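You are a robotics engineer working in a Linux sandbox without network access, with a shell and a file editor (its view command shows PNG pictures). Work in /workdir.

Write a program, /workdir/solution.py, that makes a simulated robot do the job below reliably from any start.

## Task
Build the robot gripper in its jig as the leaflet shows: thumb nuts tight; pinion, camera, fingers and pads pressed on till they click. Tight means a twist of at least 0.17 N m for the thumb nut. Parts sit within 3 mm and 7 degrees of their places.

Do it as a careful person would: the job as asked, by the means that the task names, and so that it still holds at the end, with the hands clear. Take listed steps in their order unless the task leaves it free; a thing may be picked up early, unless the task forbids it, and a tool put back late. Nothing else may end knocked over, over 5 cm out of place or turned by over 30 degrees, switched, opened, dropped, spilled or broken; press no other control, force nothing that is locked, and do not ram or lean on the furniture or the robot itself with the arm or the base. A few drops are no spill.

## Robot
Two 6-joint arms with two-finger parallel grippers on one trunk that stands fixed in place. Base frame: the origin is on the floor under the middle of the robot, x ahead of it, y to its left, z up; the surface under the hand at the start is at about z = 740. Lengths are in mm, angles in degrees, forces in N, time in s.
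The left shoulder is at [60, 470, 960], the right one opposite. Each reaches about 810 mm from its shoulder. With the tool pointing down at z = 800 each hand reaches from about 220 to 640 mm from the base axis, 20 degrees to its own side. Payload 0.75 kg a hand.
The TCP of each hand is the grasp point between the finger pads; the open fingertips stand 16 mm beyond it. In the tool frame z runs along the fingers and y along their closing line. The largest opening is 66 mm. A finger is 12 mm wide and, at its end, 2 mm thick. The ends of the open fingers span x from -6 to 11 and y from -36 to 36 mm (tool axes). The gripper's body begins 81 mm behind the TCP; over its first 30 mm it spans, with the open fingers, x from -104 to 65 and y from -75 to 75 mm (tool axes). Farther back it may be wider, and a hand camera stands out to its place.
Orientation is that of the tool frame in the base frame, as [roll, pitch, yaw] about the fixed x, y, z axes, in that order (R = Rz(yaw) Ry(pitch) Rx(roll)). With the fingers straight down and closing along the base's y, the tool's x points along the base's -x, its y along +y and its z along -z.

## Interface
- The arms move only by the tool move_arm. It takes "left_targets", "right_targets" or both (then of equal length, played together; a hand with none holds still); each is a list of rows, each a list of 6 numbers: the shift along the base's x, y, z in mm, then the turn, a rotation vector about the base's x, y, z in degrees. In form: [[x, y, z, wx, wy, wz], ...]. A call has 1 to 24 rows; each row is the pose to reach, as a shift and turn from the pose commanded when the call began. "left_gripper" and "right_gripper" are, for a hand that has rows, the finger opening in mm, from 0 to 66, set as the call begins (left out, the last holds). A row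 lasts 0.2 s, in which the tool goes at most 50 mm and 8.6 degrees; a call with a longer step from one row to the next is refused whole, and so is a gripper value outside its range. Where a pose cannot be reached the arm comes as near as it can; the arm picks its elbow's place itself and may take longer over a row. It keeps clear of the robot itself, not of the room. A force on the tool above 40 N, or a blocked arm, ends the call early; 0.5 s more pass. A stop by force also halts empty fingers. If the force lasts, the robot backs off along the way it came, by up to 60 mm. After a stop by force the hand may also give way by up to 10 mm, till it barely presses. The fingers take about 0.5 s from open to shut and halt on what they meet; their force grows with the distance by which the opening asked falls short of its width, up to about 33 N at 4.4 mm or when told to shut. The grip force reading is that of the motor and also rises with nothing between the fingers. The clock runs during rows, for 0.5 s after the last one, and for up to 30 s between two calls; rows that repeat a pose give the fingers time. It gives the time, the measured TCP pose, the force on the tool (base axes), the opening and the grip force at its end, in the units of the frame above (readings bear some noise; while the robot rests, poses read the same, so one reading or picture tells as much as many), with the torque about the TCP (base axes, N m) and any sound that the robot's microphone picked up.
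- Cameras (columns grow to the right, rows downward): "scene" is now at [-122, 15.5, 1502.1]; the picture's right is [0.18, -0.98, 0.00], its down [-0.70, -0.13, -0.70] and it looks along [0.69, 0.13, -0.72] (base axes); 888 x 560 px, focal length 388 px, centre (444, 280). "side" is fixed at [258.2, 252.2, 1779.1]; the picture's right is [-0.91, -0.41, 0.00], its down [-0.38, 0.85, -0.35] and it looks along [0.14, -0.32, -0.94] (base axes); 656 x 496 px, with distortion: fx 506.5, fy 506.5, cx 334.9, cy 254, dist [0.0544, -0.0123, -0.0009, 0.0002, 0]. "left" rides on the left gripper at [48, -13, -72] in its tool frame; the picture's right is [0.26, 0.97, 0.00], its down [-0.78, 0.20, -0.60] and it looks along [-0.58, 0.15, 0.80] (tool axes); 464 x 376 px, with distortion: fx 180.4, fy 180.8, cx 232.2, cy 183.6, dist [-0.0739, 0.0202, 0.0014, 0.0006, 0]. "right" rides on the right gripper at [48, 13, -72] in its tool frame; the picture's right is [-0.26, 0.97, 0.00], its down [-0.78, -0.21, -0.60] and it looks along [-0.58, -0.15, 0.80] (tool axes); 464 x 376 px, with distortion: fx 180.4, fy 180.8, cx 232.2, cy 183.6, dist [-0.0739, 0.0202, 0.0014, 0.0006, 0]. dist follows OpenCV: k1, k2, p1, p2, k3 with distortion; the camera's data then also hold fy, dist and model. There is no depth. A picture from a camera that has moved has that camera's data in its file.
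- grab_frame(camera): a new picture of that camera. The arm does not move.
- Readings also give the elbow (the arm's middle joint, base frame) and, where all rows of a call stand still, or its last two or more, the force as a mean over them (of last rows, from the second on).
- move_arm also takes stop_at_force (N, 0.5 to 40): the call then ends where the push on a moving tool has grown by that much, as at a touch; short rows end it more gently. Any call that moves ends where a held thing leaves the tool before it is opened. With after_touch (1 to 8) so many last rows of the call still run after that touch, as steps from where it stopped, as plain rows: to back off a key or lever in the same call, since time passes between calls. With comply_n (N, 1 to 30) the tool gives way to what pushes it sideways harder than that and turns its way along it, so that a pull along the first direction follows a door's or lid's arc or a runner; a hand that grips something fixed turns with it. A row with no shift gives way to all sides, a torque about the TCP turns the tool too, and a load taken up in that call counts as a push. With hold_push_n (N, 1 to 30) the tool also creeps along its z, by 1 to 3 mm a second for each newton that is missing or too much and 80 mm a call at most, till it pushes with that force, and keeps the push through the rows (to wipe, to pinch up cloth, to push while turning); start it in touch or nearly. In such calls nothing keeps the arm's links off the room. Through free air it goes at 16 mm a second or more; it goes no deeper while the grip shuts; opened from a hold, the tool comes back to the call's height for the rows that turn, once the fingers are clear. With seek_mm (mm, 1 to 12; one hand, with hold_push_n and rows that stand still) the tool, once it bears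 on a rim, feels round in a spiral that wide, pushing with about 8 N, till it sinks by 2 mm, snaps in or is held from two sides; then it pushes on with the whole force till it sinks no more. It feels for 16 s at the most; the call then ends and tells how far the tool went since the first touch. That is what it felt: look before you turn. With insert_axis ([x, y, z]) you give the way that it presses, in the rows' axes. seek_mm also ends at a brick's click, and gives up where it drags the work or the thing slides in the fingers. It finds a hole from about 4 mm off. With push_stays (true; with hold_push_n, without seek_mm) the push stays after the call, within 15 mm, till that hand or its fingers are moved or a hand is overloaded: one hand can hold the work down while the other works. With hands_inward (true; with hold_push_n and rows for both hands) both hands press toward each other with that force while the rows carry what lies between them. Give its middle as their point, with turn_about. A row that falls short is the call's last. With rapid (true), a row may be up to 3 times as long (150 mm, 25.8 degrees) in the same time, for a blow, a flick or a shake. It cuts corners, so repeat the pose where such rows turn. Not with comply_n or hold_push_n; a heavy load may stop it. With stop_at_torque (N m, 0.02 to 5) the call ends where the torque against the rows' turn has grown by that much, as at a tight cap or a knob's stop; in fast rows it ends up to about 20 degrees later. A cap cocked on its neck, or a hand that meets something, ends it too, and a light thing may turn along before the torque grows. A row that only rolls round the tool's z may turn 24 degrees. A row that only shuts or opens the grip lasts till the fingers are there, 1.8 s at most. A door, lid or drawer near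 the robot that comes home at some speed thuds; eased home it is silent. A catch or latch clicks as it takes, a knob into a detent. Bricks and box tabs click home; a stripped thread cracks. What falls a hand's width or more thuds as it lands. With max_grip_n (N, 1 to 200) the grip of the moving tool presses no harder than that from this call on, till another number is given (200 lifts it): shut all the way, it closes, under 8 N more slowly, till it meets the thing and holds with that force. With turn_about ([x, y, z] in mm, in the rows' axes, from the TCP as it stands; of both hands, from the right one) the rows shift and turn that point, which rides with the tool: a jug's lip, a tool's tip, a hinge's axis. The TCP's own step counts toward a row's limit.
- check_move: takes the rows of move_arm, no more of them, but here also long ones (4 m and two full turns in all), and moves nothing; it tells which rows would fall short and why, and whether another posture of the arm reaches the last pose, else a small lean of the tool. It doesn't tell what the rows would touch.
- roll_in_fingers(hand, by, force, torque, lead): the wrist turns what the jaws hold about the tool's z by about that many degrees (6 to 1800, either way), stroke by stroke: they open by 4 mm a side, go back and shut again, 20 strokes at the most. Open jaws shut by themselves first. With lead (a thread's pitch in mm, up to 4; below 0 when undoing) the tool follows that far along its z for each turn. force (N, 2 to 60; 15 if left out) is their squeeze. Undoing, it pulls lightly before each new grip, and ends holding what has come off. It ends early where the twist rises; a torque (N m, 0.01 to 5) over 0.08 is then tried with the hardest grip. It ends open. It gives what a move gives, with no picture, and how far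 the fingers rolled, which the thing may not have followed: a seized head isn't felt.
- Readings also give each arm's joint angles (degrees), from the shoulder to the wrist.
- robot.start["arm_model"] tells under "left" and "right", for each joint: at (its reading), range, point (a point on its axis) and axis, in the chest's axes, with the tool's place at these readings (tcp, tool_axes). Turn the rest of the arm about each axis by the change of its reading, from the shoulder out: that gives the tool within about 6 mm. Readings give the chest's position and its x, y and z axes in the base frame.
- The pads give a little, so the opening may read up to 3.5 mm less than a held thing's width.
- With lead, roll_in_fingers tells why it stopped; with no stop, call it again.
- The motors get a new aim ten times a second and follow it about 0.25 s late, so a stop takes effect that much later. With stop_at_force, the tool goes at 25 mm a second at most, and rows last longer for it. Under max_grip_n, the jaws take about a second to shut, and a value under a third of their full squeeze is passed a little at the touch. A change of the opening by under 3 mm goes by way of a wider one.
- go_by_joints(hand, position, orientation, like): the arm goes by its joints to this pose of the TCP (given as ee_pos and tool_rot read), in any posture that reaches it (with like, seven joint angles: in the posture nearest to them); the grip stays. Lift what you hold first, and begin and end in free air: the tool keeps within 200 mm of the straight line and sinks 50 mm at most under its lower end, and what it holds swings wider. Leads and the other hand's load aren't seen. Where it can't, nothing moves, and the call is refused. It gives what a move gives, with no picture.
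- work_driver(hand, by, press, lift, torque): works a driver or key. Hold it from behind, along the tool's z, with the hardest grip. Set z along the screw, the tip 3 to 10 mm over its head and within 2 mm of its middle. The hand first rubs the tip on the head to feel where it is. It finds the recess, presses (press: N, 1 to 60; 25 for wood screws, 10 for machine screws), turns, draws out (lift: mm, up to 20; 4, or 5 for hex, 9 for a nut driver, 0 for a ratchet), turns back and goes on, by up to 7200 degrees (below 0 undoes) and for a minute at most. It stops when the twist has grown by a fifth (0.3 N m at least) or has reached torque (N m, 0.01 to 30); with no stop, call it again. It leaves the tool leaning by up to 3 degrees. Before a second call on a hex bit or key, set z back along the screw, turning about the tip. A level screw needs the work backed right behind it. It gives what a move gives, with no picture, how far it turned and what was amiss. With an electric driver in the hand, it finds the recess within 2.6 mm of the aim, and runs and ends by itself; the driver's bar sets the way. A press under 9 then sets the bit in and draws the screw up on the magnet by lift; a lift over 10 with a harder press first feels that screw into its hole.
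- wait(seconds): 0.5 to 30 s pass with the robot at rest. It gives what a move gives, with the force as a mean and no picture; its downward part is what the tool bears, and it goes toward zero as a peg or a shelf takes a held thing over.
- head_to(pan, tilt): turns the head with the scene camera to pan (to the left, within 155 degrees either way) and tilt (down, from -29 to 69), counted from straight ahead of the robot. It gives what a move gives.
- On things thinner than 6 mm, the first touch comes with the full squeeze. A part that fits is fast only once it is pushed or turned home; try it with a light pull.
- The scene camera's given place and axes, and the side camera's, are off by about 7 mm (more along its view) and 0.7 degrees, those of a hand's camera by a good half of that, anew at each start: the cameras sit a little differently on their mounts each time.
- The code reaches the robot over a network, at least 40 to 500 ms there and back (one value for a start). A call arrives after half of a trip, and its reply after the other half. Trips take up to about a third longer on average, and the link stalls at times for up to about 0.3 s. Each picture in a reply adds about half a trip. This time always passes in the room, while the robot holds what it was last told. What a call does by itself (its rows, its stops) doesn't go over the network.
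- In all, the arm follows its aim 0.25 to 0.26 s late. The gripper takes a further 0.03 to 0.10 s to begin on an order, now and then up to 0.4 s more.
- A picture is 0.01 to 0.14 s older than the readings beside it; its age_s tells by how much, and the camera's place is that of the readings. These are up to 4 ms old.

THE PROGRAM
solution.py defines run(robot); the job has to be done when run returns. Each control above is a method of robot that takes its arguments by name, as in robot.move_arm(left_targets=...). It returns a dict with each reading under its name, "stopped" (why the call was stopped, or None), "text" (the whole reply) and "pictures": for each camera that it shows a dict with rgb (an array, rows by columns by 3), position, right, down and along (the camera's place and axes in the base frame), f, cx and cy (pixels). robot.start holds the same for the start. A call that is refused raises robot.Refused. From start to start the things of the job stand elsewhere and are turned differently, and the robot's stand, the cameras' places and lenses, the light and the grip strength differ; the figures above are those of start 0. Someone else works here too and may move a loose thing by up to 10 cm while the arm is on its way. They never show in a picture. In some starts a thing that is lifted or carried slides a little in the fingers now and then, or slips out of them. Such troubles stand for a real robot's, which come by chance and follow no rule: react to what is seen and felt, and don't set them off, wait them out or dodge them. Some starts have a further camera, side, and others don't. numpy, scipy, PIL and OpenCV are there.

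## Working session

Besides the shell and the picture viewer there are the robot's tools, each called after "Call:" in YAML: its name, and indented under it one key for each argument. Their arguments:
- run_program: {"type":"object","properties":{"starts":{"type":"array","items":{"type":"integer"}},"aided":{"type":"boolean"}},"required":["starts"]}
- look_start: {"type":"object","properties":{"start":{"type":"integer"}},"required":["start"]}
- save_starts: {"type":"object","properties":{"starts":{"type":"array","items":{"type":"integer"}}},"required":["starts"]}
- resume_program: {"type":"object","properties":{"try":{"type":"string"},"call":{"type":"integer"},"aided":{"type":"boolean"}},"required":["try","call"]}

Start 0 reads:
time_s: 0.0
left_ee_pos: [347.2, 61.5, 1026.4]
left_tool_rot: [179.2, -0.6, 179.8]
left_force: [-0.2, 0.0, 0.2]
left_ft_torque: [0.02, 0.01, -0.03]
left_opening: 65.9
left_grasp_force: 0.0
left_joint angles: [54.9, 31.0, 0.0, 51.3, 0.0, 98.7, 54.6]
left_elbow: [178.0, 302.1, 1186.0]
right_ee_pos: [348.5, -229.8, 1041.3]
right_tool_rot: [-179.6, -0.6, -179.8]
right_force: [-0.8, -0.5, -0.2]
right_ft_torque: [0.04, -0.05, 0.0]
right_opening: 65.9
right_grasp_force: 0.1
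right_joint angles: [39.7, 3.6, 0.0, 89.2, 0.1, 87.9, 39.6]
right_elbow: [120.2, -420.1, 1256.0]
chest position: [0.0, 0.2, 960.1]
chest axes: [[1.0, 0.0004, 0.0], [-0.0004, 1.0, 0.0], [0.0, 0.0, 1.0]]
head pan, tilt: [10.4, 45.8]
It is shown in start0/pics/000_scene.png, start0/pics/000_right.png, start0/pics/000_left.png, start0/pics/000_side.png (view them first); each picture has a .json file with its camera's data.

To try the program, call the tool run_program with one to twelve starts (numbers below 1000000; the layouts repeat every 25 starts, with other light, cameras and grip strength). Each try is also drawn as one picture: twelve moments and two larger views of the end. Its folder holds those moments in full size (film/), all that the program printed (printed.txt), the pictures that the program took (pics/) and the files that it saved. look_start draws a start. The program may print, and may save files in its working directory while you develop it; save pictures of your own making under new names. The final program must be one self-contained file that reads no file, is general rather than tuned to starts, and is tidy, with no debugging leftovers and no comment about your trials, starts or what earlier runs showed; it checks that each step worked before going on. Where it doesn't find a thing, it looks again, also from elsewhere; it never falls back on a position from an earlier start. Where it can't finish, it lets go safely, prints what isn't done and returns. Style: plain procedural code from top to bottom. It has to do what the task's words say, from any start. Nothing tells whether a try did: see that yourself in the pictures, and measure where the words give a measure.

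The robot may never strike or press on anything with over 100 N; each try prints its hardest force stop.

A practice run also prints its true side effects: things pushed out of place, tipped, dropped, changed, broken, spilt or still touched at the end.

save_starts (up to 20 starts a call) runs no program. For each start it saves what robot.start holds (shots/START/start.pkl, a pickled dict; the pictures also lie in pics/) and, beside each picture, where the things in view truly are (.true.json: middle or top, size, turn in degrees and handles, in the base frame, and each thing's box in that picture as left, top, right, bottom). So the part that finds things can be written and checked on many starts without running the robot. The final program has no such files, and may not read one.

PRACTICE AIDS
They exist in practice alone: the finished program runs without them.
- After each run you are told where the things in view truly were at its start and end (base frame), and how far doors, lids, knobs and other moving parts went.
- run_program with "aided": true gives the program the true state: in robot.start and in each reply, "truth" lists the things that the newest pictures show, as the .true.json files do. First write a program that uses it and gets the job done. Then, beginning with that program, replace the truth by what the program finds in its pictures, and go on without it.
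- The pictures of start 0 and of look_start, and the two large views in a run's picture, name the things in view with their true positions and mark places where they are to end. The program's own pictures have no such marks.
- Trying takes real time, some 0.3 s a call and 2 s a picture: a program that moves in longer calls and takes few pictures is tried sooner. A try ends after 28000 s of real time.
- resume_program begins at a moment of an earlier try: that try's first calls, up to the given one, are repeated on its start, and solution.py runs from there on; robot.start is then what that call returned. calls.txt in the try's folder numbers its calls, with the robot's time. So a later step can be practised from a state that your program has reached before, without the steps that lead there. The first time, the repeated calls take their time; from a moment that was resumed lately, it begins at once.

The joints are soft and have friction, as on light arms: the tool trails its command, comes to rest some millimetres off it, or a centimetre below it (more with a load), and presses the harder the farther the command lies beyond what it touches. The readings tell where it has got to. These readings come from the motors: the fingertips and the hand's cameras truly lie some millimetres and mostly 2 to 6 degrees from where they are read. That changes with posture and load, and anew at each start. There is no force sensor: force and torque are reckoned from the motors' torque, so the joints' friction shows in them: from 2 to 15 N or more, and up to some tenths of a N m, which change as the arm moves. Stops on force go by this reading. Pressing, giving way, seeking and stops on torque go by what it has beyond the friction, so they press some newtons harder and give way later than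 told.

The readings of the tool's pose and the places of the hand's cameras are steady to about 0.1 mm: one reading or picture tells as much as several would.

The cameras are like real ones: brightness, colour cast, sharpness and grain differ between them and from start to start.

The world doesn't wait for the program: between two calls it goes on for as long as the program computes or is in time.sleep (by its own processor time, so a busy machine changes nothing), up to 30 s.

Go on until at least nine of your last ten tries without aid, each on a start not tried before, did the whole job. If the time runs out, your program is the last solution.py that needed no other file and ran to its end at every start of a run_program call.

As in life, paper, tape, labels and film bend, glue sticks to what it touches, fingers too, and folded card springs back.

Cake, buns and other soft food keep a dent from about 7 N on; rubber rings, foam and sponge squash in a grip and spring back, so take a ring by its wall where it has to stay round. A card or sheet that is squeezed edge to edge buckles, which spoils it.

```bash
cd /workdir; ls -laR . | head -60; cat start0/pics/*.json; nproc; free -g; python3 -V
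```

```text
.:
total 16
drwxr-xr-x  4 agent agent 4096 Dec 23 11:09 .
drwxr-xr-x 22 root  root  4096 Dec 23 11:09 ..
drwxr-xr-x  2 agent agent 4096 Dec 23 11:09 pics
drwxr-xr-x  3 agent agent 4096 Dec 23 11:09 start0

./pics:
total 8
drwxr-xr-x 2 agent agent 4096 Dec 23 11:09 .
drwxr-xr-x 4 agent agent 4096 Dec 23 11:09 ..

./start0:
total 12
drwxr-xr-x 3 agent agent 4096 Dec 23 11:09 .
drwxr-xr-x 4 agent agent 4096 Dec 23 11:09 ..
drwxr-xr-x 2 agent agent 4096 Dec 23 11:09 pics

./start0/pics:
total 1608
drwxr-xr-x 2 agent agent   4096 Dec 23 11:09 .
drwxr-xr-x 3 agent agent   4096 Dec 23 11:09 ..
-rw-r--r-- 1 agent agent    273 Jan  1  1970 000_left.json
-rw-r--r-- 1 agent agent 274784 Jan  1  1970 000_left.png
-rw-r--r-- 1 agent agent    277 Jan  1  1970 000_right.json
-rw-r--r-- 1 agent agent 291013 Jan  1  1970 000_right.png
-rw-r--r-- 1 agent agent    196 Jan  1  1970 000_scene.json
-rw-r--r-- 1 agent agent 604707 Jan  1  1970 000_scene.png
-rw-r--r-- 1 agent agent    274 Jan  1  1970 000_side.json
-rw-r--r-- 1 agent agent 441402 Jan  1  1970 000_side.png
{"position": [299.7, 48.0, 1099.2], "right": [-0.2534, 0.9672, 0.0168], "down": [0.7825, 0.1947, 0.5915], "along": [0.5688, 0.1631, -0.8061], "f": 180.4, "cx": 232.2, "cy": 183.6, "fy": 180.8, "dist": [-0.0739, 0.0202, 0.0014, 0.0006, 0], "model": "radial", "age_s": 0.029}{"position": [301.7, -216.8, 1114.6], "right": [0.2525, 0.9675, -0.0097], "down": [0.7824, -0.1983, 0.5903], "along": [0.5692, -0.1567, -0.8071], "f": 180.4, "cx": 232.2, "cy": 183.6, "fy": 180.8, "dist": [-0.0739, 0.0202, 0.0014, 0.0006, 0], "model": "radial", "age_s": 0.028}{"position": [-122.0, 15.5, 1502.1], "right": [0.1802, -0.9836, 0.0], "down": [-0.7048, -0.1291, -0.6976], "along": [0.6862, 0.1257, -0.7165], "f": 387.9, "cx": 444.0, "cy":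 280.0, "age_s": 0.018}{"position": [258.2, 252.2, 1779.1], "right": [-0.9123, -0.4095, 0.0], "down": [-0.3837, 0.8548, -0.3494], "along": [0.1431, -0.3188, -0.937], "f": 506.5, "cx": 334.9, "cy": 254.0, "fy": 506.5, "dist": [0.0544, -0.0123, -0.0009, 0.0002, 0], "model": "radial", "age_s": 0.07}2
               total        used        free      shared  buff/cache   available
Mem:               3           0           3           0           0           3
Swap:              0           0           0
Python 3.13.15
```

View /workdir/start0/pics/000_scene.png

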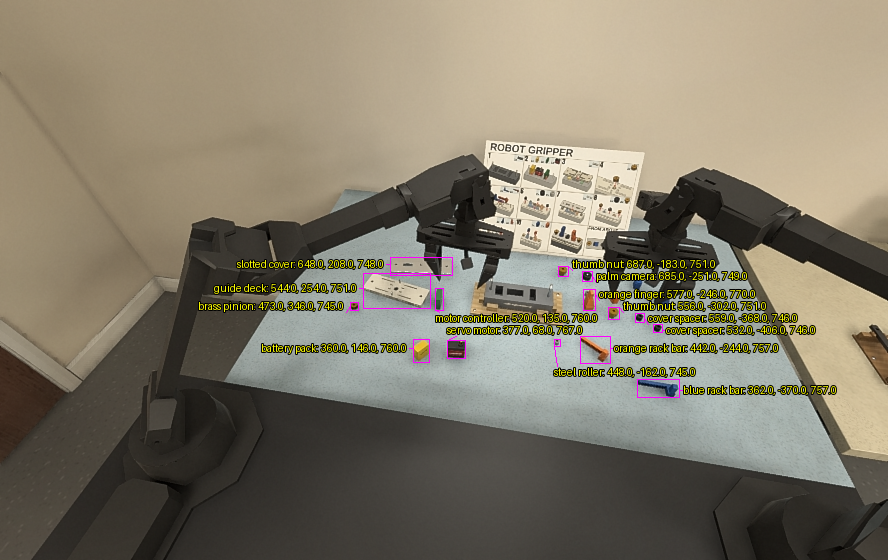

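View /workdir/start0/pics/000_right.png

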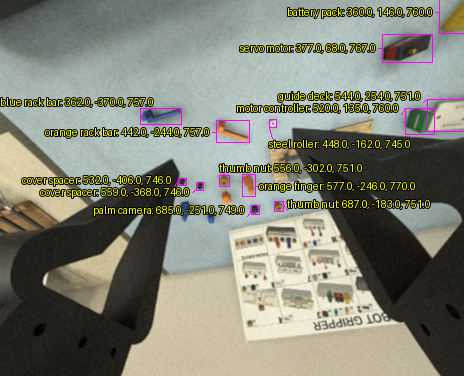

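View /workdir/start0/pics/000_left.png

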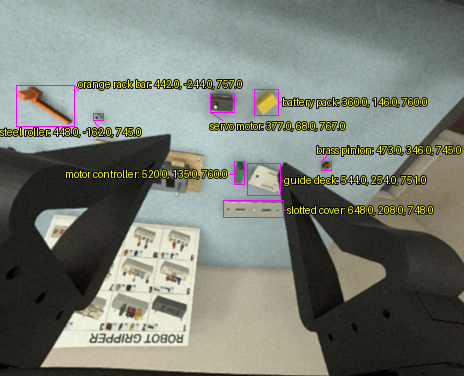

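View /workdir/start0/pics/000_side.png

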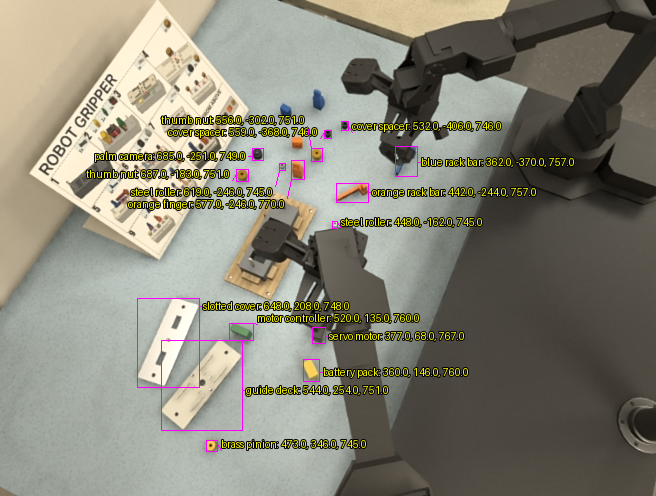

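Call:
save_starts:
  starts: [0,1,2,3,4,5,6,7,8,9,10,11]

```text
shots/0: start.pkl, pics/000_scene.true.json, pics/000_right.true.json, pics/000_left.true.json, pics/000_side.true.json
shots/1: start.pkl, pics/000_scene.true.json, pics/000_right.true.json, pics/000_left.true.json, pics/000_side.true.json
shots/2: start.pkl, pics/000_scene.true.json, pics/000_right.true.json, pics/000_left.true.json, pics/000_side.true.json
shots/3: start.pkl, pics/000_scene.true.json, pics/000_right.true.json, pics/000_left.true.json, pics/000_side.true.json
shots/4: start.pkl, pics/000_scene.true.json, pics/000_right.true.json, pics/000_left.true.json, pics/000_side.true.json
shots/5: start.pkl, pics/000_scene.true.json, pics/000_right.true.json, pics/000_left.true.json, pics/000_side.true.json
shots/6: start.pkl, pics/000_scene.true.json, pics/000_right.true.json, pics/000_left.true.json, pics/000_side.true.json
shots/7: start.pkl, pics/000_scene.true.json, pics/000_right.true.json, pics/000_left.true.json, pics/000_side.true.json
shots/8: start.pkl, pics/000_scene.true.json, pics/000_right.true.json, pics/000_left.true.json, pics/000_side.true.json
shots/9: start.pkl, pics/000_scene.true.json, pics/000_right.true.json, pics/000_left.true.json, pics/000_side.true.json
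shots/10: start.pkl, pics/000_scene.true.json, pics/000_right.true.json, pics/000_left.true.json, pics/000_side.true.json
shots/11: start.pkl, pics/000_scene.true.json, pics/000_right.true.json, pics/000_left.true.json, pics/000_side.true.json
```

```bash
cd /workdir; ls shots/0 shots/0/pics; cat shots/0/pics/000_side.true.json; echo; python3 -c "
import pickle
d=pickle.load(open('shots/0/start.pkl','rb'))
for k,v in d.items():
    if k=='pictures':
        for c,p in v.items(): print(c,{a:(b if a!='rgb' else b.shape) for a,b in p.items()})
    else: print(k,':',v)
"; pip list 2>/dev/null; which gcc g++ cc clang
```

```text
shots/0:
pics
start.pkl

shots/0/pics:
000_left.json
000_left.png
000_left.true.json
000_right.json
000_right.png
000_right.true.json
000_scene.json
000_scene.png
000_scene.true.json
000_side.json
000_side.png
000_side.true.json
{"time_s": 0.0, "things": [{"name": "servo motor", "centre": [377.0, 68.0, 767.0], "size": [40.0, 20.0, 55.0], "yaw": -83.0, "tilt": 0, "foot_top_z": [740.0, 795.0], "box": [312, 327, 325, 343]}, {"name": "motor controller", "centre": [520.0, 135.0, 760.0], "size": [14.0, 38.0, 40.0], "yaw": -89.0, "tilt": 0, "foot_top_z": [740.0, 779.0], "box": [229, 323, 253, 340]}, {"name": "battery pack", "centre": [360.0, 146.0, 760.0], "size": [18.0, 32.0, 40.0], "yaw": -128.0, "tilt": 0, "foot_top_z": [740.0, 779.0], "box": [303, 359, 319, 381]}, {"name": "guide deck", "centre": [544.0, 254.0, 751.0], "size": [170.0, 58.0, 22.0], "yaw": -102.0, "tilt": 0, "foot_top_z": [740.0, 762.0], "box": [161, 340, 242, 430]}, {"name": "slotted cover", "centre": [648.0, 208.0, 748.0], "size": [170.0, 58.0, 16.0], "yaw": -83.0, "tilt": 0, "foot_top_z": [740.0, 756.0], "box": [137, 298, 199, 387]}, {"name": "orange rack bar", "centre": [442.0, -244.0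, 757.0], "size": [70.0, 24.0, 34.0], "yaw": -125.0, "tilt": 0, "foot_top_z": [740.0, 773.0], "box": [336, 183, 368, 202]}, {"name": "steel roller", "centre": [619.0, -246.0, 745.0], "size": [12.0, 12.0, 11.0], "yaw": -91.0, "tilt": 0, "foot_top_z": [740.0, 751.0], "box": [279, 163, 285, 170]}, {"name": "cover spacer", "centre": [559.0, -368.0, 746.0], "size": [16.0, 16.0, 13.0], "yaw": -110.0, "tilt": 0, "foot_top_z": [740.0, 753.0], "box": [324, 130, 331, 138]}, {"name": "blue rack bar", "centre": [362.0, -370.0, 757.0], "size": [70.0, 24.0, 34.0], "yaw": -91.0, "tilt": 0, "foot_top_z": [740.0, 773.0], "box": [395, 146, 417, 176]}, {"name": "steel roller", "centre": [448.0, -162.0, 745.0], "size": [12.0, 12.0, 11.0], "yaw": -55.0, "tilt": 0, "foot_top_z": [740.0, 751.0], "box": [332, 221, 337, 228]}, {"name": "cover spacer", "centre": [532.0, -406.0, 746.0], "size": [16.0, 16.0, 13.0], "yaw": -93.0, "tilt": 0, "foot_top_z": [740.0, 753.0], "box": [341, 121, 348, 130]}, {"name": "brass pinion", "centre": [473.0, 346.0, 745.0], "size": [17.0, 17.0, 11.0], "yaw": -97.0, "tilt": 0, "foot_top_z": [740.0, 751.0], "box": [206, 440, 217, 451]}, {"name": "thumb nut", "centre": [687.0, -183.0, 751.0], "size": [24.0, 24.0, 22.0], "yaw": -85.0, "tilt": 0, "foot_top_z": [740.0, 762.0], "box": [236, 169, 248, 181]}, {"name": "thumb nut", "centre": [556.0, -302.0, 751.0], "size": [24.0, 24.0, 22.0], "yaw": -81.0, "tilt": 0, "foot_top_z": [740.0, 762.0], "box": [311, 148, 322, 161]}, {"name": "palm camera", "centre": [685.0, -251.0, 749.0], "size": [24.0, 24.0, 19.0], "yaw": -121.0, "tilt": 0, "foot_top_z": [740.0, 759.0], "box": [252, 148, 263, 160]}, {"name": "orange finger", "centre": [577.0, -246.0, 770.0], "size": [22.0, 22.0, 60.0], "yaw": -80.0, "tilt": 0, "foot_top_z": [740.0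, 800.0], "box": [291, 160, 304, 179]}]}
stopped : None
text : time_s: 0.0
left_ee_pos: [347.2, 61.5, 1026.4]
left_tool_rot: [179.2, -0.6, 179.8]
left_force: [-0.2, 0.0, 0.2]
left_ft_torque: [0.02, 0.01, -0.03]
left_opening: 65.9
left_grasp_force: 0.0
left_joint angles: [54.9, 31.0, 0.0, 51.3, 0.0, 98.7, 54.6]
left_elbow: [178.0, 302.1, 1186.0]
right_ee_pos: [348.5, -229.8, 1041.3]
right_tool_rot: [-179.6, -0.6, -179.8]
right_force: [-0.8, -0.5, -0.2]
right_ft_torque: [0.04, -0.05, 0.0]
right_opening: 65.9
right_grasp_force: 0.1
right_joint angles: [39.7, 3.6, 0.0, 89.2, 0.1, 87.9, 39.6]
right_elbow: [120.2, -420.1, 1256.0]
chest position: [0.0, 0.2, 960.1]
chest axes: [[1.0, 0.0004, 0.0], [-0.0004, 1.0, 0.0], [0.0, 0.0, 1.0]]
head pan, tilt: [10.4, 45.8]
time_s : 0.0
left_ee_pos : [347.2, 61.5, 1026.4]
left_tool_rot : [179.2, -0.6, 179.8]
left_force : [-0.2, 0.0, 0.2]
left_ft_torque : [0.02, 0.01, -0.03]
left_opening : 65.9
left_grasp_force : 0.0
left_joint angles : [54.9, 31.0, 0.0, 51.3, 0.0, 98.7, 54.6]
left_elbow : [178.0, 302.1, 1186.0]
right_ee_pos : [348.5, -229.8, 1041.3]
right_tool_rot : [-179.6, -0.6, -179.8]
right_force : [-0.8, -0.5, -0.2]
right_ft_torque : [0.04, -0.05, 0.0]
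right_opening : 65.9
right_grasp_force : 0.1
right_joint angles : [39.7, 3.6, 0.0, 89.2, 0.1, 87.9, 39.6]
right_elbow : [120.2, -420.1, 1256.0]
chest position : [0.0, 0.2, 960.1]
chest axes : [[1.0, 0.0004, 0.0], [-0.0004, 1.0, 0.0], [0.0, 0.0, 1.0]]
head pan, tilt : [10.4, 45.8]
scene {'position': array([-122. ,   15.5, 1502.1]), 'right': array([ 0.1802, -0.9836,  0.    ]), 'down': array([-0.7048, -0.1291, -0.6976]), 'along': array([ 0.6862,  0.1257, -0.7165]), 'f': 387.9, 'cx': 444.0, 'cy': 280.0, 'age_s': 0.018, 'rgb': (560, 888, 3)}
right {'position': array([ 301.7, -216.8, 1114.6]), 'right': array([ 0.2525,  0.9675, -0.0097]), 'down': array([ 0.7824, -0.1983,  0.5903]), 'along': array([ 0.5692, -0.1567, -0.8071]), 'f': 180.4, 'cx': 232.2, 'cy': 183.6, 'fy': 180.8, 'dist': array([-0.0739,  0.0202,  0.0014,  0.0006,  0.    ]), 'model': 'radial', 'age_s': 0.028, 'rgb': (376, 464, 3)}
left {'position': array([ 299.7,   48. , 1099.2]), 'right': array([-0.2534,  0.9672,  0.0168]), 'down': array([0.7825, 0.1947, 0.5915]), 'along': array([ 0.5688,  0.1631, -0.8061]), 'f': 180.4, 'cx': 232.2, 'cy': 183.6, 'fy': 180.8, 'dist': array([-0.0739,  0.0202,  0.0014,  0.0006,  0.    ]), 'model': 'radial', 'age_s': 0.029, 'rgb': (376, 464, 3)}
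side {'position': array([ 258.2,  252.2, 1779.1]), 'right': array([-0.9123, -0.4095,  0.    ]), 'down': array([-0.3837,  0.8548, -0.3494]), 'along': array([ 0.1431, -0.3188, -0.937 ]), 'f': 506.5, 'cx': 334.9, 'cy': 254.0, 'fy': 506.5, 'dist': array([ 0.0544, -0.0123, -0.0009,  0.0002,  0.    ]), 'model': 'radial', 'age_s': 0.07, 'rgb': (496, 656, 3)}
arm_model : {'left': {'at': [54.91, 31.05, 0.0, 51.31, 0.02, 98.69, 54.62], 'range': [[-175.0, 175.0], [-104.0, 70.0], [0.0, 0.0], [2.0, 178.0], [-175.0, 175.0], [-105.0, 126.0], [-175.0, 175.0]], 'point': [[60.0, 470.0, -48.0], [60.0, 470.0, 0.0], [60.0, 470.0, 0.0], [178.3, 301.7, 226.3], [292.2, 139.5, 252.9], [349.2, 58.4, 266.2], [348.1, 59.9, 161.5]], 'axis': [[0.0, 0.0, -1.0], [0.8182, 0.5749, 0.0], [0.0, 0.0, 0.0], [0.8182, 0.5749, 0.0], [-0.5698, 0.8109, -0.133], [0.8182, 0.5749, -0.0004], [0.0108, -0.0147, 0.9998]], 'slides': [False, False, False, False, False, False, False], 'tcp': [347.1, 61.3, 66.5], 'tool_axes': [[-0.9999, 0.0041, 0.0101], [0.0043, 0.9999, 0.0146], [-0.01, 0.0147, -0.9998]]}, 'right': {'at': [39.74, 3.58, 0.0, 89.24, 0.09, 87.9, 39.55], 'range': [[-175.0, 175.0], [-104.0, 70.0], [0.0, 0.0], [2.0, 178.0], [-175.0, 175.0], [-105.0, 126.0], [-175.0, 175.0]], 'point': [[60.0, -470.0, -48.1], [60.0, -470.0, 0.0], [60.0, -470.0, 0.0], [120.1, -420.0, 295.7], [273.7, -292.4, 285.9], [350.5, -228.5, 280.9], [349.4, -229.2, 176.2]], 'axis': [[0.0, 0.0, 1.0], [-0.6393, 0.769, 0.0], [0.0, 0.0, 0.0], [-0.6393, 0.769, 0.0], [0.7681, 0.6385, -0.0492], [-0.6392, 0.769, 0.0016], [-0.0107, -0.0068, -0.9999]], 'slides': [False, False, False, False, False, False, False], 'tcp': [348.4, -229.9, 81.2], 'tool_axes': [[-0.9999, -0.0023, 0.01], [-0.0024, 1.0, -0.0068], [-0.0099, -0.0068, -0.9999]]}}which: no gcc in (/usr/local/sbin:/usr/local/bin:/usr/sbin:/usr/bin:/sbin:/bin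)
which: no g++ in (/usr/local/sbin:/usr/local/bin:/usr/sbin:/usr/bin:/sbin:/bin)
which: no cc in (/usr/local/sbin:/usr/local/bin:/usr/sbin:/usr/bin:/sbin:/bin)
which: no clang in (/usr/local/sbin:/usr/local/bin:/usr/sbin:/usr/bin:/sbin:/bin)
```

View /workdir/shots/1/pics/000_scene.png

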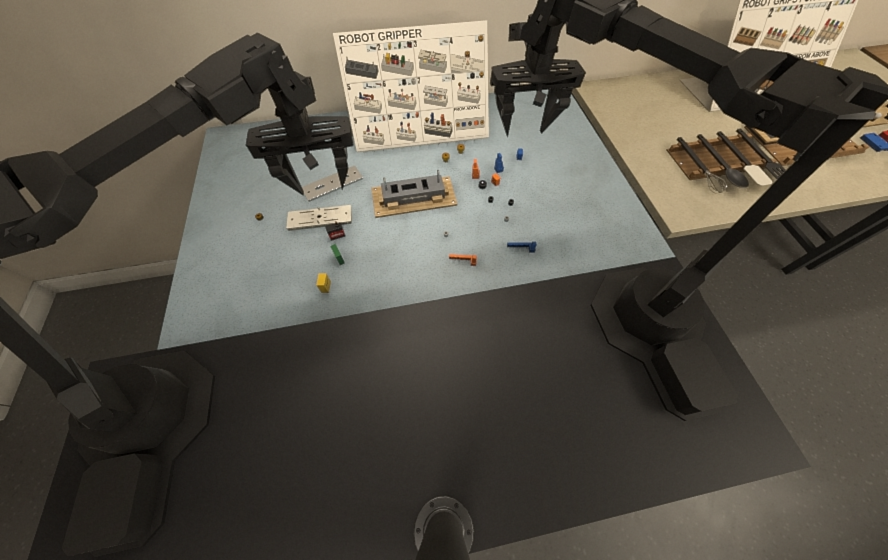

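```bash
cd /workdir; python3 -c "
import cv2,scipy,numpy,PIL;print(cv2.__version__,scipy.__version__,numpy.__version__,PIL.__version__)"; python3 -m pip list 2>/dev/null; ls /usr/local/lib/python3.13/site-packages
cat > /tmp/a.py <<'E'
import pickle,json,glob,numpy as np,cv2
ims=[]
for s in range(12):
    d=pickle.load(open(f'shots/{s}/start.pkl','rb'))
    print(s,d['left_ee_pos'],d['right_ee_pos'],d['chest position'],d['chest axes'][0],d['head pan, tilt'],{c:(p['rgb'].shape,p['f'],p['position'].tolist()) for c,p in d['pictures'].items()})
    ims.append(cv2.resize(d['pictures']['scene']['rgb'],None,fx=.7,fy=.7,interpolation=cv2.INTER_AREA))
m=np.vstack([np.hstack(ims[i*3:i*3+3]) for i in range(4)])
cv2.imwrite('/tmp/m.png',m[...,::-1])
E
python3 /tmp/a.py
```

```text
4.12.0 1.16.1 2.3.5 12.3.0
0 [347.2, 61.5, 1026.4] [348.5, -229.8, 1041.3] [0.0, 0.2, 960.1] [1.0, 0.0004, 0.0] [10.4, 45.8] {'scene': ((560, 888, 3), 387.9, [-122.0, 15.5, 1502.1]), 'right': ((376, 464, 3), 180.4, [301.7, -216.8, 1114.6]), 'left': ((376, 464, 3), 180.4, [299.7, 48.0, 1099.2]), 'side': ((496, 656, 3), 506.5, [258.2, 252.2, 1779.1])}
1 [336.7, 105.9, 1040.3] [391.8, -276.8, 1057.3] [0.0, -0.1, 959.9] [1.0, 0.0, 0.0] [-11.1, 60.3] {'scene': ((560, 888, 3), 340.5, [-138.0, -13.5, 1482.1]), 'right': ((376, 464, 3), 180.4, [343.3, -264.3, 1130.9]), 'left': ((376, 464, 3), 180.4, [289.1, 92.1, 1112.9]), 'side': ((496, 656, 3), 588.0, [159.2, 4.4, 1827.3])}
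2 [345.6, 66.4, 968.3] [300.7, -185.5, 1088.4] [0.2, 0.0, 960.0] [1.0, 0.0, 0.0] [-7.7, 47.6] {'scene': ((560, 888, 3), 393.2, [-123.1, -11.3, 1499.4]), 'right': ((376, 464, 3), 180.4, [251.7, -171.3, 1161.2]), 'left': ((376, 464, 3), 180.4, [297.9, 52.4, 1040.9]), 'side': ((496, 656, 3), 670.2, [259.9, -1099.0, 1581.5])}
3 [340.1, 93.7, 969.4] [356.8, -216.9, 1030.8] [-0.1, -0.0, 959.9] [1.0, 0.0004, 0.0] [0.3, 38.8] {'scene': ((560, 888, 3), 392.6, [-114.9, 0.4, 1512.9]), 'right': ((376, 464, 3), 180.4, [308.2, -204.5, 1104.3]), 'left': ((376, 464, 3), 180.4, [292.0, 79.9, 1041.7]), 'side': ((496, 656, 3), 571.5, [296.4, 96.2, 1816.2])}
4 [344.7, 73.4, 1000.4] [339.6, -243.1, 1094.9] [-0.0, -0.1, 960.1] [1.0, 0.0004, 0.0] [-11.9, 51.2] {'scene': ((560, 888, 3), 361.3, [-127.7, -16.7, 1494.2]), 'right': ((376, 464, 3), 180.4, [291.2, -230.2, 1168.2]), 'left': ((376, 464, 3), 180.4, [296.9, 59.4, 1072.7]), 'side': ((496, 656, 3), 621.3, [613.4, -86.3, 1814.7])}
5 [323.5, 140.8, 1023.2] [396.8, -124.9, 968.9] [0.0, 0.0, 960.0] [1.0, 0.0, 0.0] [-2.6, 51.3] {'scene': ((560, 888, 3), 403.0, [-126.2, -3.7, 1493.9]), 'right': ((376, 464, 3), 180.4, [349.1, -110.2, 1042.0]), 'left': ((376, 464, 3), 180.4, [275.8, 127.6, 1095.5]), 'side': ((496, 656, 3), 558.2, [185.2, 318.5, 1794.5])}
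6 [338.4, 97.2, 969.2] [315.9, -157.7, 1074.2] [-0.1, 0.1, 960.1] [1.0, 0.0004, 0.0] [14.5, 45.2] {'scene': ((560, 888, 3), 443.5, [-122.8, 21.7, 1502.9]), 'right': ((376, 464, 3), 180.4, [267.6, -143.9, 1147.3]), 'left': ((376, 464, 3), 180.4, [290.6, 83.5, 1041.6]), 'side': ((496, 656, 3), 670.2, [138.6, 395.8, 2115.5])}
7 [272.1, 96.8, 1059.3] [305.8, -176.3, 1093.5] [0.2, -0.1, 960.1] [1.0, 0.0004, 0.0] [-8.0, 43.4] {'scene': ((560, 888, 3), 365.8, [-119.4, -12.3, 1505.8]), 'right': ((376, 464, 3), 180.4, [257.8, -162.3, 1166.6]), 'left': ((376, 464, 3), 180.4, [224.0, 83.2, 1131.7]), 'side': ((496, 656, 3), 532.2, [285.8, -4.4, 1842.9])}
8 [343.7, 77.1, 1001.9] [381.9, -279.2, 1010.2] [-0.0, -0.1, 960.0] [1.0, 0.0, 0.0] [-7.6, 56.0] {'scene': ((560, 888, 3), 361.9, [-132.1, -9.9, 1487.5]), 'right': ((376, 464, 3), 180.4, [335.2, -265.8, 1083.7]), 'left': ((376, 464, 3), 180.4, [296.2, 63.9, 1074.6]), 'side': ((496, 656, 3), 670.2, [144.3, -777.9, 1935.5])}
9 [345.2, 70.7, 1001.6] [419.4, -364.1, 1086.6] [-0.1, -0.0, 960.1] [1.0, 0.0, 0.0] [-12.7, 53.9] {'scene': ((560, 888, 3), 460.7, [-130.8, -17.1, 1490.5]), 'right': ((376, 464, 3), 180.4, [372.0, -350.5, 1159.9]), 'left': ((376, 464, 3), 180.4, [297.2, 57.1, 1073.9]), 'side': ((496, 656, 3), 602.6, [168.3, -907.1, 1166.5])}
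10 [265.3, 113.9, 1085.3] [356.5, -216.3, 1025.9] [0.1, 0.0, 960.0] [1.0, 0.0004, 0.0] [-13.7, 48.7] {'scene': ((560, 888, 3), 376.7, [-125.8, -19.9, 1497.7]), 'right': ((376, 464, 3), 180.4, [308.5, -204.1, 1099.2]), 'left': ((376, 464, 3), 180.4, [217.8, 100.1, 1158.0]), 'side': ((496, 656, 3), 532.3, [175.5, 333.9, 1775.7])}
```

View /tmp/m.png

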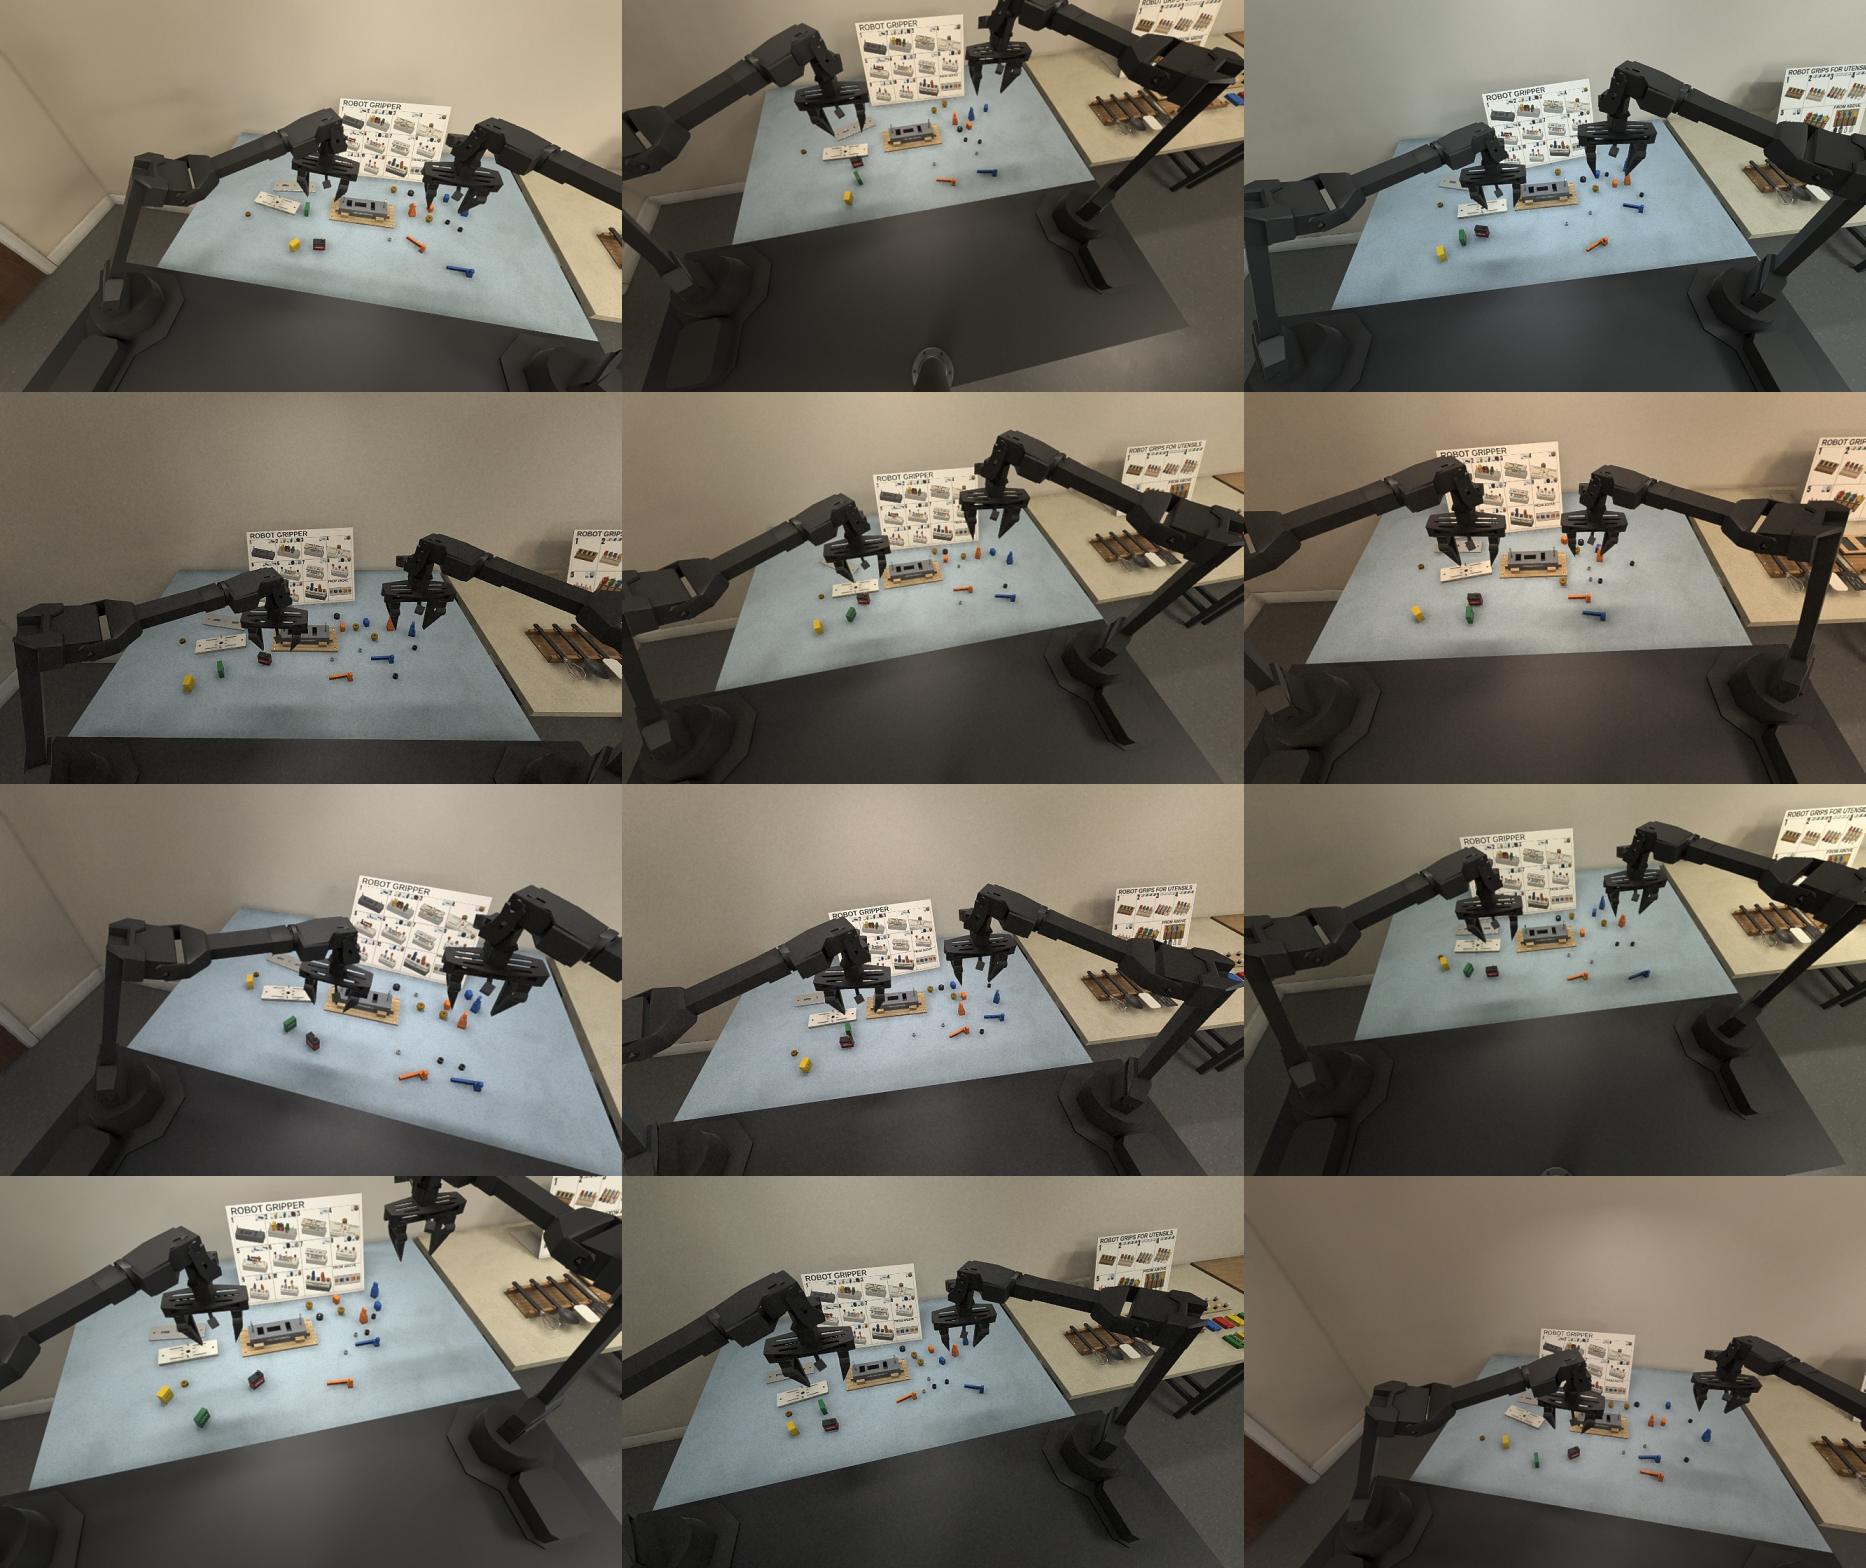

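Call:
save_starts:
  starts: [12,13,14,15,16,17,18,19,20,21,22,23,24]

```text
shots/12: start.pkl, pics/000_scene.true.json, pics/000_right.true.json, pics/000_left.true.json, pics/000_side.true.json
shots/13: start.pkl, pics/000_scene.true.json, pics/000_right.true.json, pics/000_left.true.json, pics/000_side.true.json
shots/14: start.pkl, pics/000_scene.true.json, pics/000_right.true.json, pics/000_left.true.json, pics/000_side.true.json
shots/15: start.pkl, pics/000_scene.true.json, pics/000_right.true.json, pics/000_left.true.json, pics/000_side.true.json
shots/16: start.pkl, pics/000_scene.true.json, pics/000_right.true.json, pics/000_left.true.json, pics/000_side.true.json
shots/17: start.pkl, pics/000_scene.true.json, pics/000_right.true.json, pics/000_left.true.json, pics/000_side.true.json
shots/18: start.pkl, pics/000_scene.true.json, pics/000_right.true.json, pics/000_left.true.json, pics/000_side.true.json
shots/19: start.pkl, pics/000_scene.true.json, pics/000_right.true.json, pics/000_left.true.json, pics/000_side.true.json
shots/20: start.pkl, pics/000_scene.true.json, pics/000_right.true.json, pics/000_left.true.json, pics/000_side.true.json
shots/21: start.pkl, pics/000_scene.true.json, pics/000_right.true.json, pics/000_left.true.json, pics/000_side.true.json
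shots/22: start.pkl, pics/000_scene.true.json, pics/000_right.true.json, pics/000_left.true.json, pics/000_side.true.json
shots/23: start.pkl, pics/000_scene.true.json, pics/000_right.true.json, pics/000_left.true.json, pics/000_side.true.json
shots/24: start.pkl, pics/000_scene.true.json, pics/000_right.true.json, pics/000_left.true.json, pics/000_side.true.json
```

```bash
cd /workdir; mkdir -p dev; cat > dev/cam.py <<'E'
import numpy as np,cv2
def K(p): return np.array([[p['f'],0,p['cx']],[0,p.get('fy',p['f']),p['cy']],[0,0,1.]])
def ray(p,uv):
    n=cv2.undistortPoints(np.array(uv,float).reshape(-1,1,2),K(p),np.array(p.get('dist',[0]*5),float)).reshape(-1,2)
    return n[:,:1]*np.array(p['right'])+n[:,1:]*np.array(p['down'])+np.array(p['along'])
def onz(p,uv,z):
    d=ray(p,uv);o=np.array(p['position']);return o+d*((z-o[2])/d[:,2:])
def tri(obs):
    A=0;b=0
    for p,uv in obs:
        d=ray(p,uv)[0];d/=np.linalg.norm(d);M=np.eye(3)-np.outer(d,d);A=A+M;b=b+M@np.array(p['position'])
    return np.linalg.solve(A,b)
E
cd dev; python3 -c "
from cam import *
import pickle
d=pickle.load(open('../shots/0/start.pkl','rb'))['pictures']
print(onz(d['side'],[(160,258),(250,112),(223,285),(270,298),(315,208)],740))
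print(onz(d['scene'],[(630,262),(472,309),(563,319)],740))
print(tri([(d['side'],(31,165)),(d['scene'],(485,141))]),tri([(d['side'],(160,0)),(d['scene'],(644,153))]))
"
```

```text
[[ 759.28457674   62.6395937   740.        ]
 [ 755.70035371 -352.56650582  740.        ]
 [ 605.91917601   61.00050705  740.        ]
 [ 501.58082577   45.75094237  740.        ]
 [ 503.53372935 -184.30307219  740.        ]]
[[ 775.09483111 -363.1951089   740.        ]
 [ 519.00326384   60.1644533   740.        ]
 [ 527.70149062 -167.63240266  740.        ]]
[ 896.14463765   73.06041437 1016.3123826 ] [ 888.36607187 -331.06526523 1020.28304188]
```

```bash
cd /workdir; cat > dev/base0.py <<'E'
import numpy as np, cv2, pickle, time, os
from scipy.spatial.transform import Rotation as Rot
S={}
LOG=[]
def rv(v): return Rot.from_rotvec(np.array(v,float),degrees=True).as_matrix()
def vr(R): return Rot.from_matrix(R).as_rotvec(degrees=True)
DOWN=np.diag([-1.,1,-1])
def pose(r,h): return np.array(r[h+'_ee_pos'],float),Rot.from_euler('xyz',r[h+'_tool_rot'],degrees=True).as_matrix()
def init(robot):
    S['robot']=robot;S['r']=robot.start
    for h in('left','right'): S[h]=pose(robot.start,h)
def move(h,p,R,grip=None,step=35,astep=7,hold=0,**kw):
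    p0,R0=S[h];p=np.array(p,float);d=p-p0;w=vr(R@R0.T)
    n=int(max(1,np.ceil(np.linalg.norm(d)/step),np.ceil(np.linalg.norm(w)/astep)))
    if n+hold>24:
        move(h,p0+d/2,rv(w/2)@R0,grip,step,astep);return move(h,p,R,grip,step,astep,hold,**kw)
    rows=[(np.r_[d,w]*min(1,(i+1)/n)).tolist() for i in range(n+hold)]
    a={h+'_targets':rows}
    if grip is not None:a[h+'_gripper']=grip
    r=S['robot'].move_arm(**a,**kw);S['r']=r;S[h]=(p,R)
    q,Q=pose(r,h)
    print('move',h,p.round(1),'err',(q-p).round(1),vr(Q@R.T).round(1),'F',r[h+'_force'],r['stopped'],r['time_s'])
    return r
def snap(c,tag=''):
    r=S['robot'].grab_frame(camera=c)
    p=dict(r['pictures'][c]);p['tag']=tag;p['cam']=c
    p['r']={k:v for k,v in S['r'].items() if k!='pictures'};p['g']={k:v for k,v in r.items() if k!='pictures'}
    p['cmd']=S.get(c)
    LOG.append(p);return p
def done():
    pickle.dump(LOG,open('log.pkl','wb'))
E
cat dev/base0.py > solution.py; cat >> solution.py <<'E'
def run(robot):
    init(robot)
    print(os.getcwd(),os.listdir('.'))
    print(robot.start.get('truth'))
    t=time.time()
    r=move('left',[330,330,1000],DOWN)
    print(time.time()-t,r['text'],r.keys(),type(r['pictures']),list(r['pictures']))
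    t=time.time();r=robot.grab_frame(camera='right');print(time.time()-t,r['text'],r.keys())
    up=np.array([130,0,278.]);up/=np.linalg.norm(up);n=np.array([-up[2],0,up[0]])
    R=rv([0,-35,0])@rv([0,0,15])@DOWN
    move('right',[560,-200,1050],R)
    for j,v in enumerate((225,140,55)):
        for y in (-290,-190,-90,10)[::1 if j%2==0 else -1]:
            p=np.array([765,y,740])+up*v+n*50
            move('right',p,R,66);snap('right',f'leaf{j}_{y}')
    move('right',[500,-300,1000],DOWN)
    move('right',[330,-400,1000],DOWN)
    r=robot.head_to(pan=-5,tilt=40);print(r['text'],list(r['pictures']))
    snap('scene');snap('side')
    done()
E
```

```text
(no output)
```

Call:
run_program:
  starts: [0]
  aided: true

```text
start 0: the program ran to its end; ended at 29 s after 32 calls; force stops 0; side effects: none; picture: runs/003_start0/film.png
truly, at the start (base frame, mm): servo motor middle [377.0, 68.0, 767.0], turned -83.0 degrees; motor controller middle [520.0, 135.0, 760.0], turned -89.0 degrees; battery pack middle [360.0, 146.0, 760.0], turned -128.0 degrees; guide deck middle [544.0, 254.0, 751.0], turned -102.0 degrees; slotted cover middle [648.0, 208.0, 748.0], turned -83.0 degrees; orange rack bar middle [442.0, -244.0, 757.0], turned -125.0 degrees; steel roller middle [619.0, -246.0, 745.0], turned -91.0 degrees; cover spacer middle [559.0, -368.0, 746.0], turned -110.0 degrees; blue rack bar middle [362.0, -370.0, 757.0], turned -91.0 degrees; steel roller middle [448.0, -162.0, 745.0], turned -55.0 degrees; cover spacer middle [532.0, -406.0, 746.0], turned -93.0 degrees; brass pinion middle [473.0, 346.0, 745.0], turned -97.0 degrees; thumb nut middle [687.0, -183.0, 751.0], turned -85.0 degrees; thumb nut middle [556.0, -302.0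, 751.0], turned -81.0 degrees; palm camera middle [685.0, -251.0, 749.0], turned -121.0 degrees; orange finger middle [577.0, -246.0, 770.0], turned -80.0 degrees
truly, at the end (base frame, mm): servo motor middle [377.0, 68.0, 767.0], turned -83.0 degrees; motor controller middle [520.0, 135.0, 760.0], turned -89.0 degrees; battery pack middle [360.0, 146.0, 760.0], turned -128.0 degrees; guide deck middle [544.0, 254.0, 751.0], turned -102.0 degrees; slotted cover middle [648.0, 208.0, 748.0], turned -83.0 degrees; orange rack bar middle [442.0, -244.0, 757.0], turned -125.0 degrees; steel roller middle [619.0, -246.0, 745.0], turned -91.0 degrees; cover spacer middle [559.0, -368.0, 746.0], turned -110.0 degrees; blue rack bar middle [362.0, -370.0, 757.0], turned -91.0 degrees; steel roller middle [448.0, -162.0, 745.0], turned -55.0 degrees; cover spacer middle [532.0, -406.0, 746.0], turned -93.0 degrees; brass pinion middle [473.0, 346.0, 745.0], turned -97.0 degrees; thumb nut middle [687.0, -183.0, 751.0], turned -85.0 degrees; thumb nut middle [556.0, -302.0, 751.0], turned -81.0 degrees; palm camera middle [685.0, -251.0, 749.0], turned -121.0 degrees; orange finger middle [577.0, -246.0, 770.0], turned -80.0 degrees
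', 'right_grasp_force', 'right_joint angles', 'right_elbow', "left joints allow a turn about the tool's z of", 'chest position', 'chest axes', 'head pan, tilt', 'truth', 'pictures']) <class 'dict'> []
0.5575199127197266 taken dict_keys(['stopped', 'text', 'taken', 'truth', 'pictures'])
move right [ 560. -200. 1050.] err [-2.9  0.8 -2.6] [0.2 0.9 0.3] F [-10.0, -6.9, -3.4] None 4.6
move right [ 815. -290.  965.] err [-112.9   39.7   37. ] [ 0.7 -0.3  0.4] F [-2.1, -1.5, 2.5] None 6.4
move right [ 815. -190.  965.] err [-113.8  -59.1   35. ] [0.5 0.  0.4] F [0.0, -0.7, 2.8] None 7.5
move right [815. -90. 965.] err [-116.4 -152.5   28.5] [0.4 0.7 0.4] F [-3.6, -1.7, 0.9] None 8.5
move right [815.  10. 965.] err [-116.6 -249.4   25. ] [0.3 0.8 0.5] F [1.3, 0.3, -0.5] None 9.6
move right [779.  10. 888.] err [-117.4 -250.    12.1] [-0.2  1.8  0.3] F [19.1, 8.2, -3.4] None 11.2
move right [779. -90. 888.] err [-116.2 -250.2   17.1] [0.2 1.6 0. ] F [16.1, 5.2, -2.5] None 12.6
move right [ 779. -190.  888.] err [-117.  -251.    15.5] [0.6 1.6 0.2] F [15.3, 1.5, -2.1] None 14.2
move right [ 779. -290.  888.] err [-121.8 -246.5   17.6] [1.  1.4 0.2] F [-2.9, 1.1, -3.3] None 15.6
move right [ 743. -290.  811.] err [-118.4 -244.8   32. ] [0.9 0.3 0.7] F [3.9, 0.6, 0.8] None 17.1
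move right [ 743. -190.  811.] err [-120.5 -245.6   25. ] [0.9 0.9 0.5] F [3.5, 0.4, -1.5] None 18.5
move right [743. -90. 811.] err [-122.7 -245.9   30.7] [0.7 0.2 0.7] F [-9.4, -3.3, 2.1] None 20.0
move right [743.  10. 811.] err [-121.1 -249.5   29.8] [0.4 0.2 0.7] F [-10.3, -5.2, 2.0] None 21.4
move right [ 500. -300. 1000.] err [-115.9 -246.6   27.2] [ 1.2  0.6 -0.1] F [2.6, -0.6, -4.3] None 24.9
move right [ 330. -400. 1000.] err [-114.2 -249.    36.2] [ 1.3 -0.4 -0.1] F [4.7, -5.8, 2.6] None 26.7
time_s: 28.0
left_ee_pos: [328.8, 330.0, 1003.7]
left_tool_rot: [-179.7, -0.4, 179.9]
left_force: [3.6, -1.9, 0.9]
left_ft_torque: [0.06, 0.08, 0.01]
left_opening: 65.9
left_grasp_force: 0.0
left_joint angles: [27.2, -9.3, 0.0, 111.3, 0.5, 78.3, 26.9]
left_elbow: [69.0, 465.1, 1266.1]
right_ee_pos: [215.6, -648.6, 1036.0]
right_tool_rot: [178.6, 0.4, 180.0]
right_force: [4.9, -5.3, 1.8]
right_ft_torque: [-0.23, -0.06, -0.01]
right_opening: 65.9
right_grasp_force: 0.1
right_joint angles: [-49.9, -22.4, 0.0, 117.1, 1.1, 86.2, -50.0]
right_elbow: [22.0, -423.9, 1260.0]
chest position: [0.0, 0.2, 960.1]
chest axes: [[1.0, 0.0, 0.0], [0.0, 1.0, 0.0], [0.0, 0.0, 1.0]]
head pan, tilt: [-4.9, 40.1] []
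```

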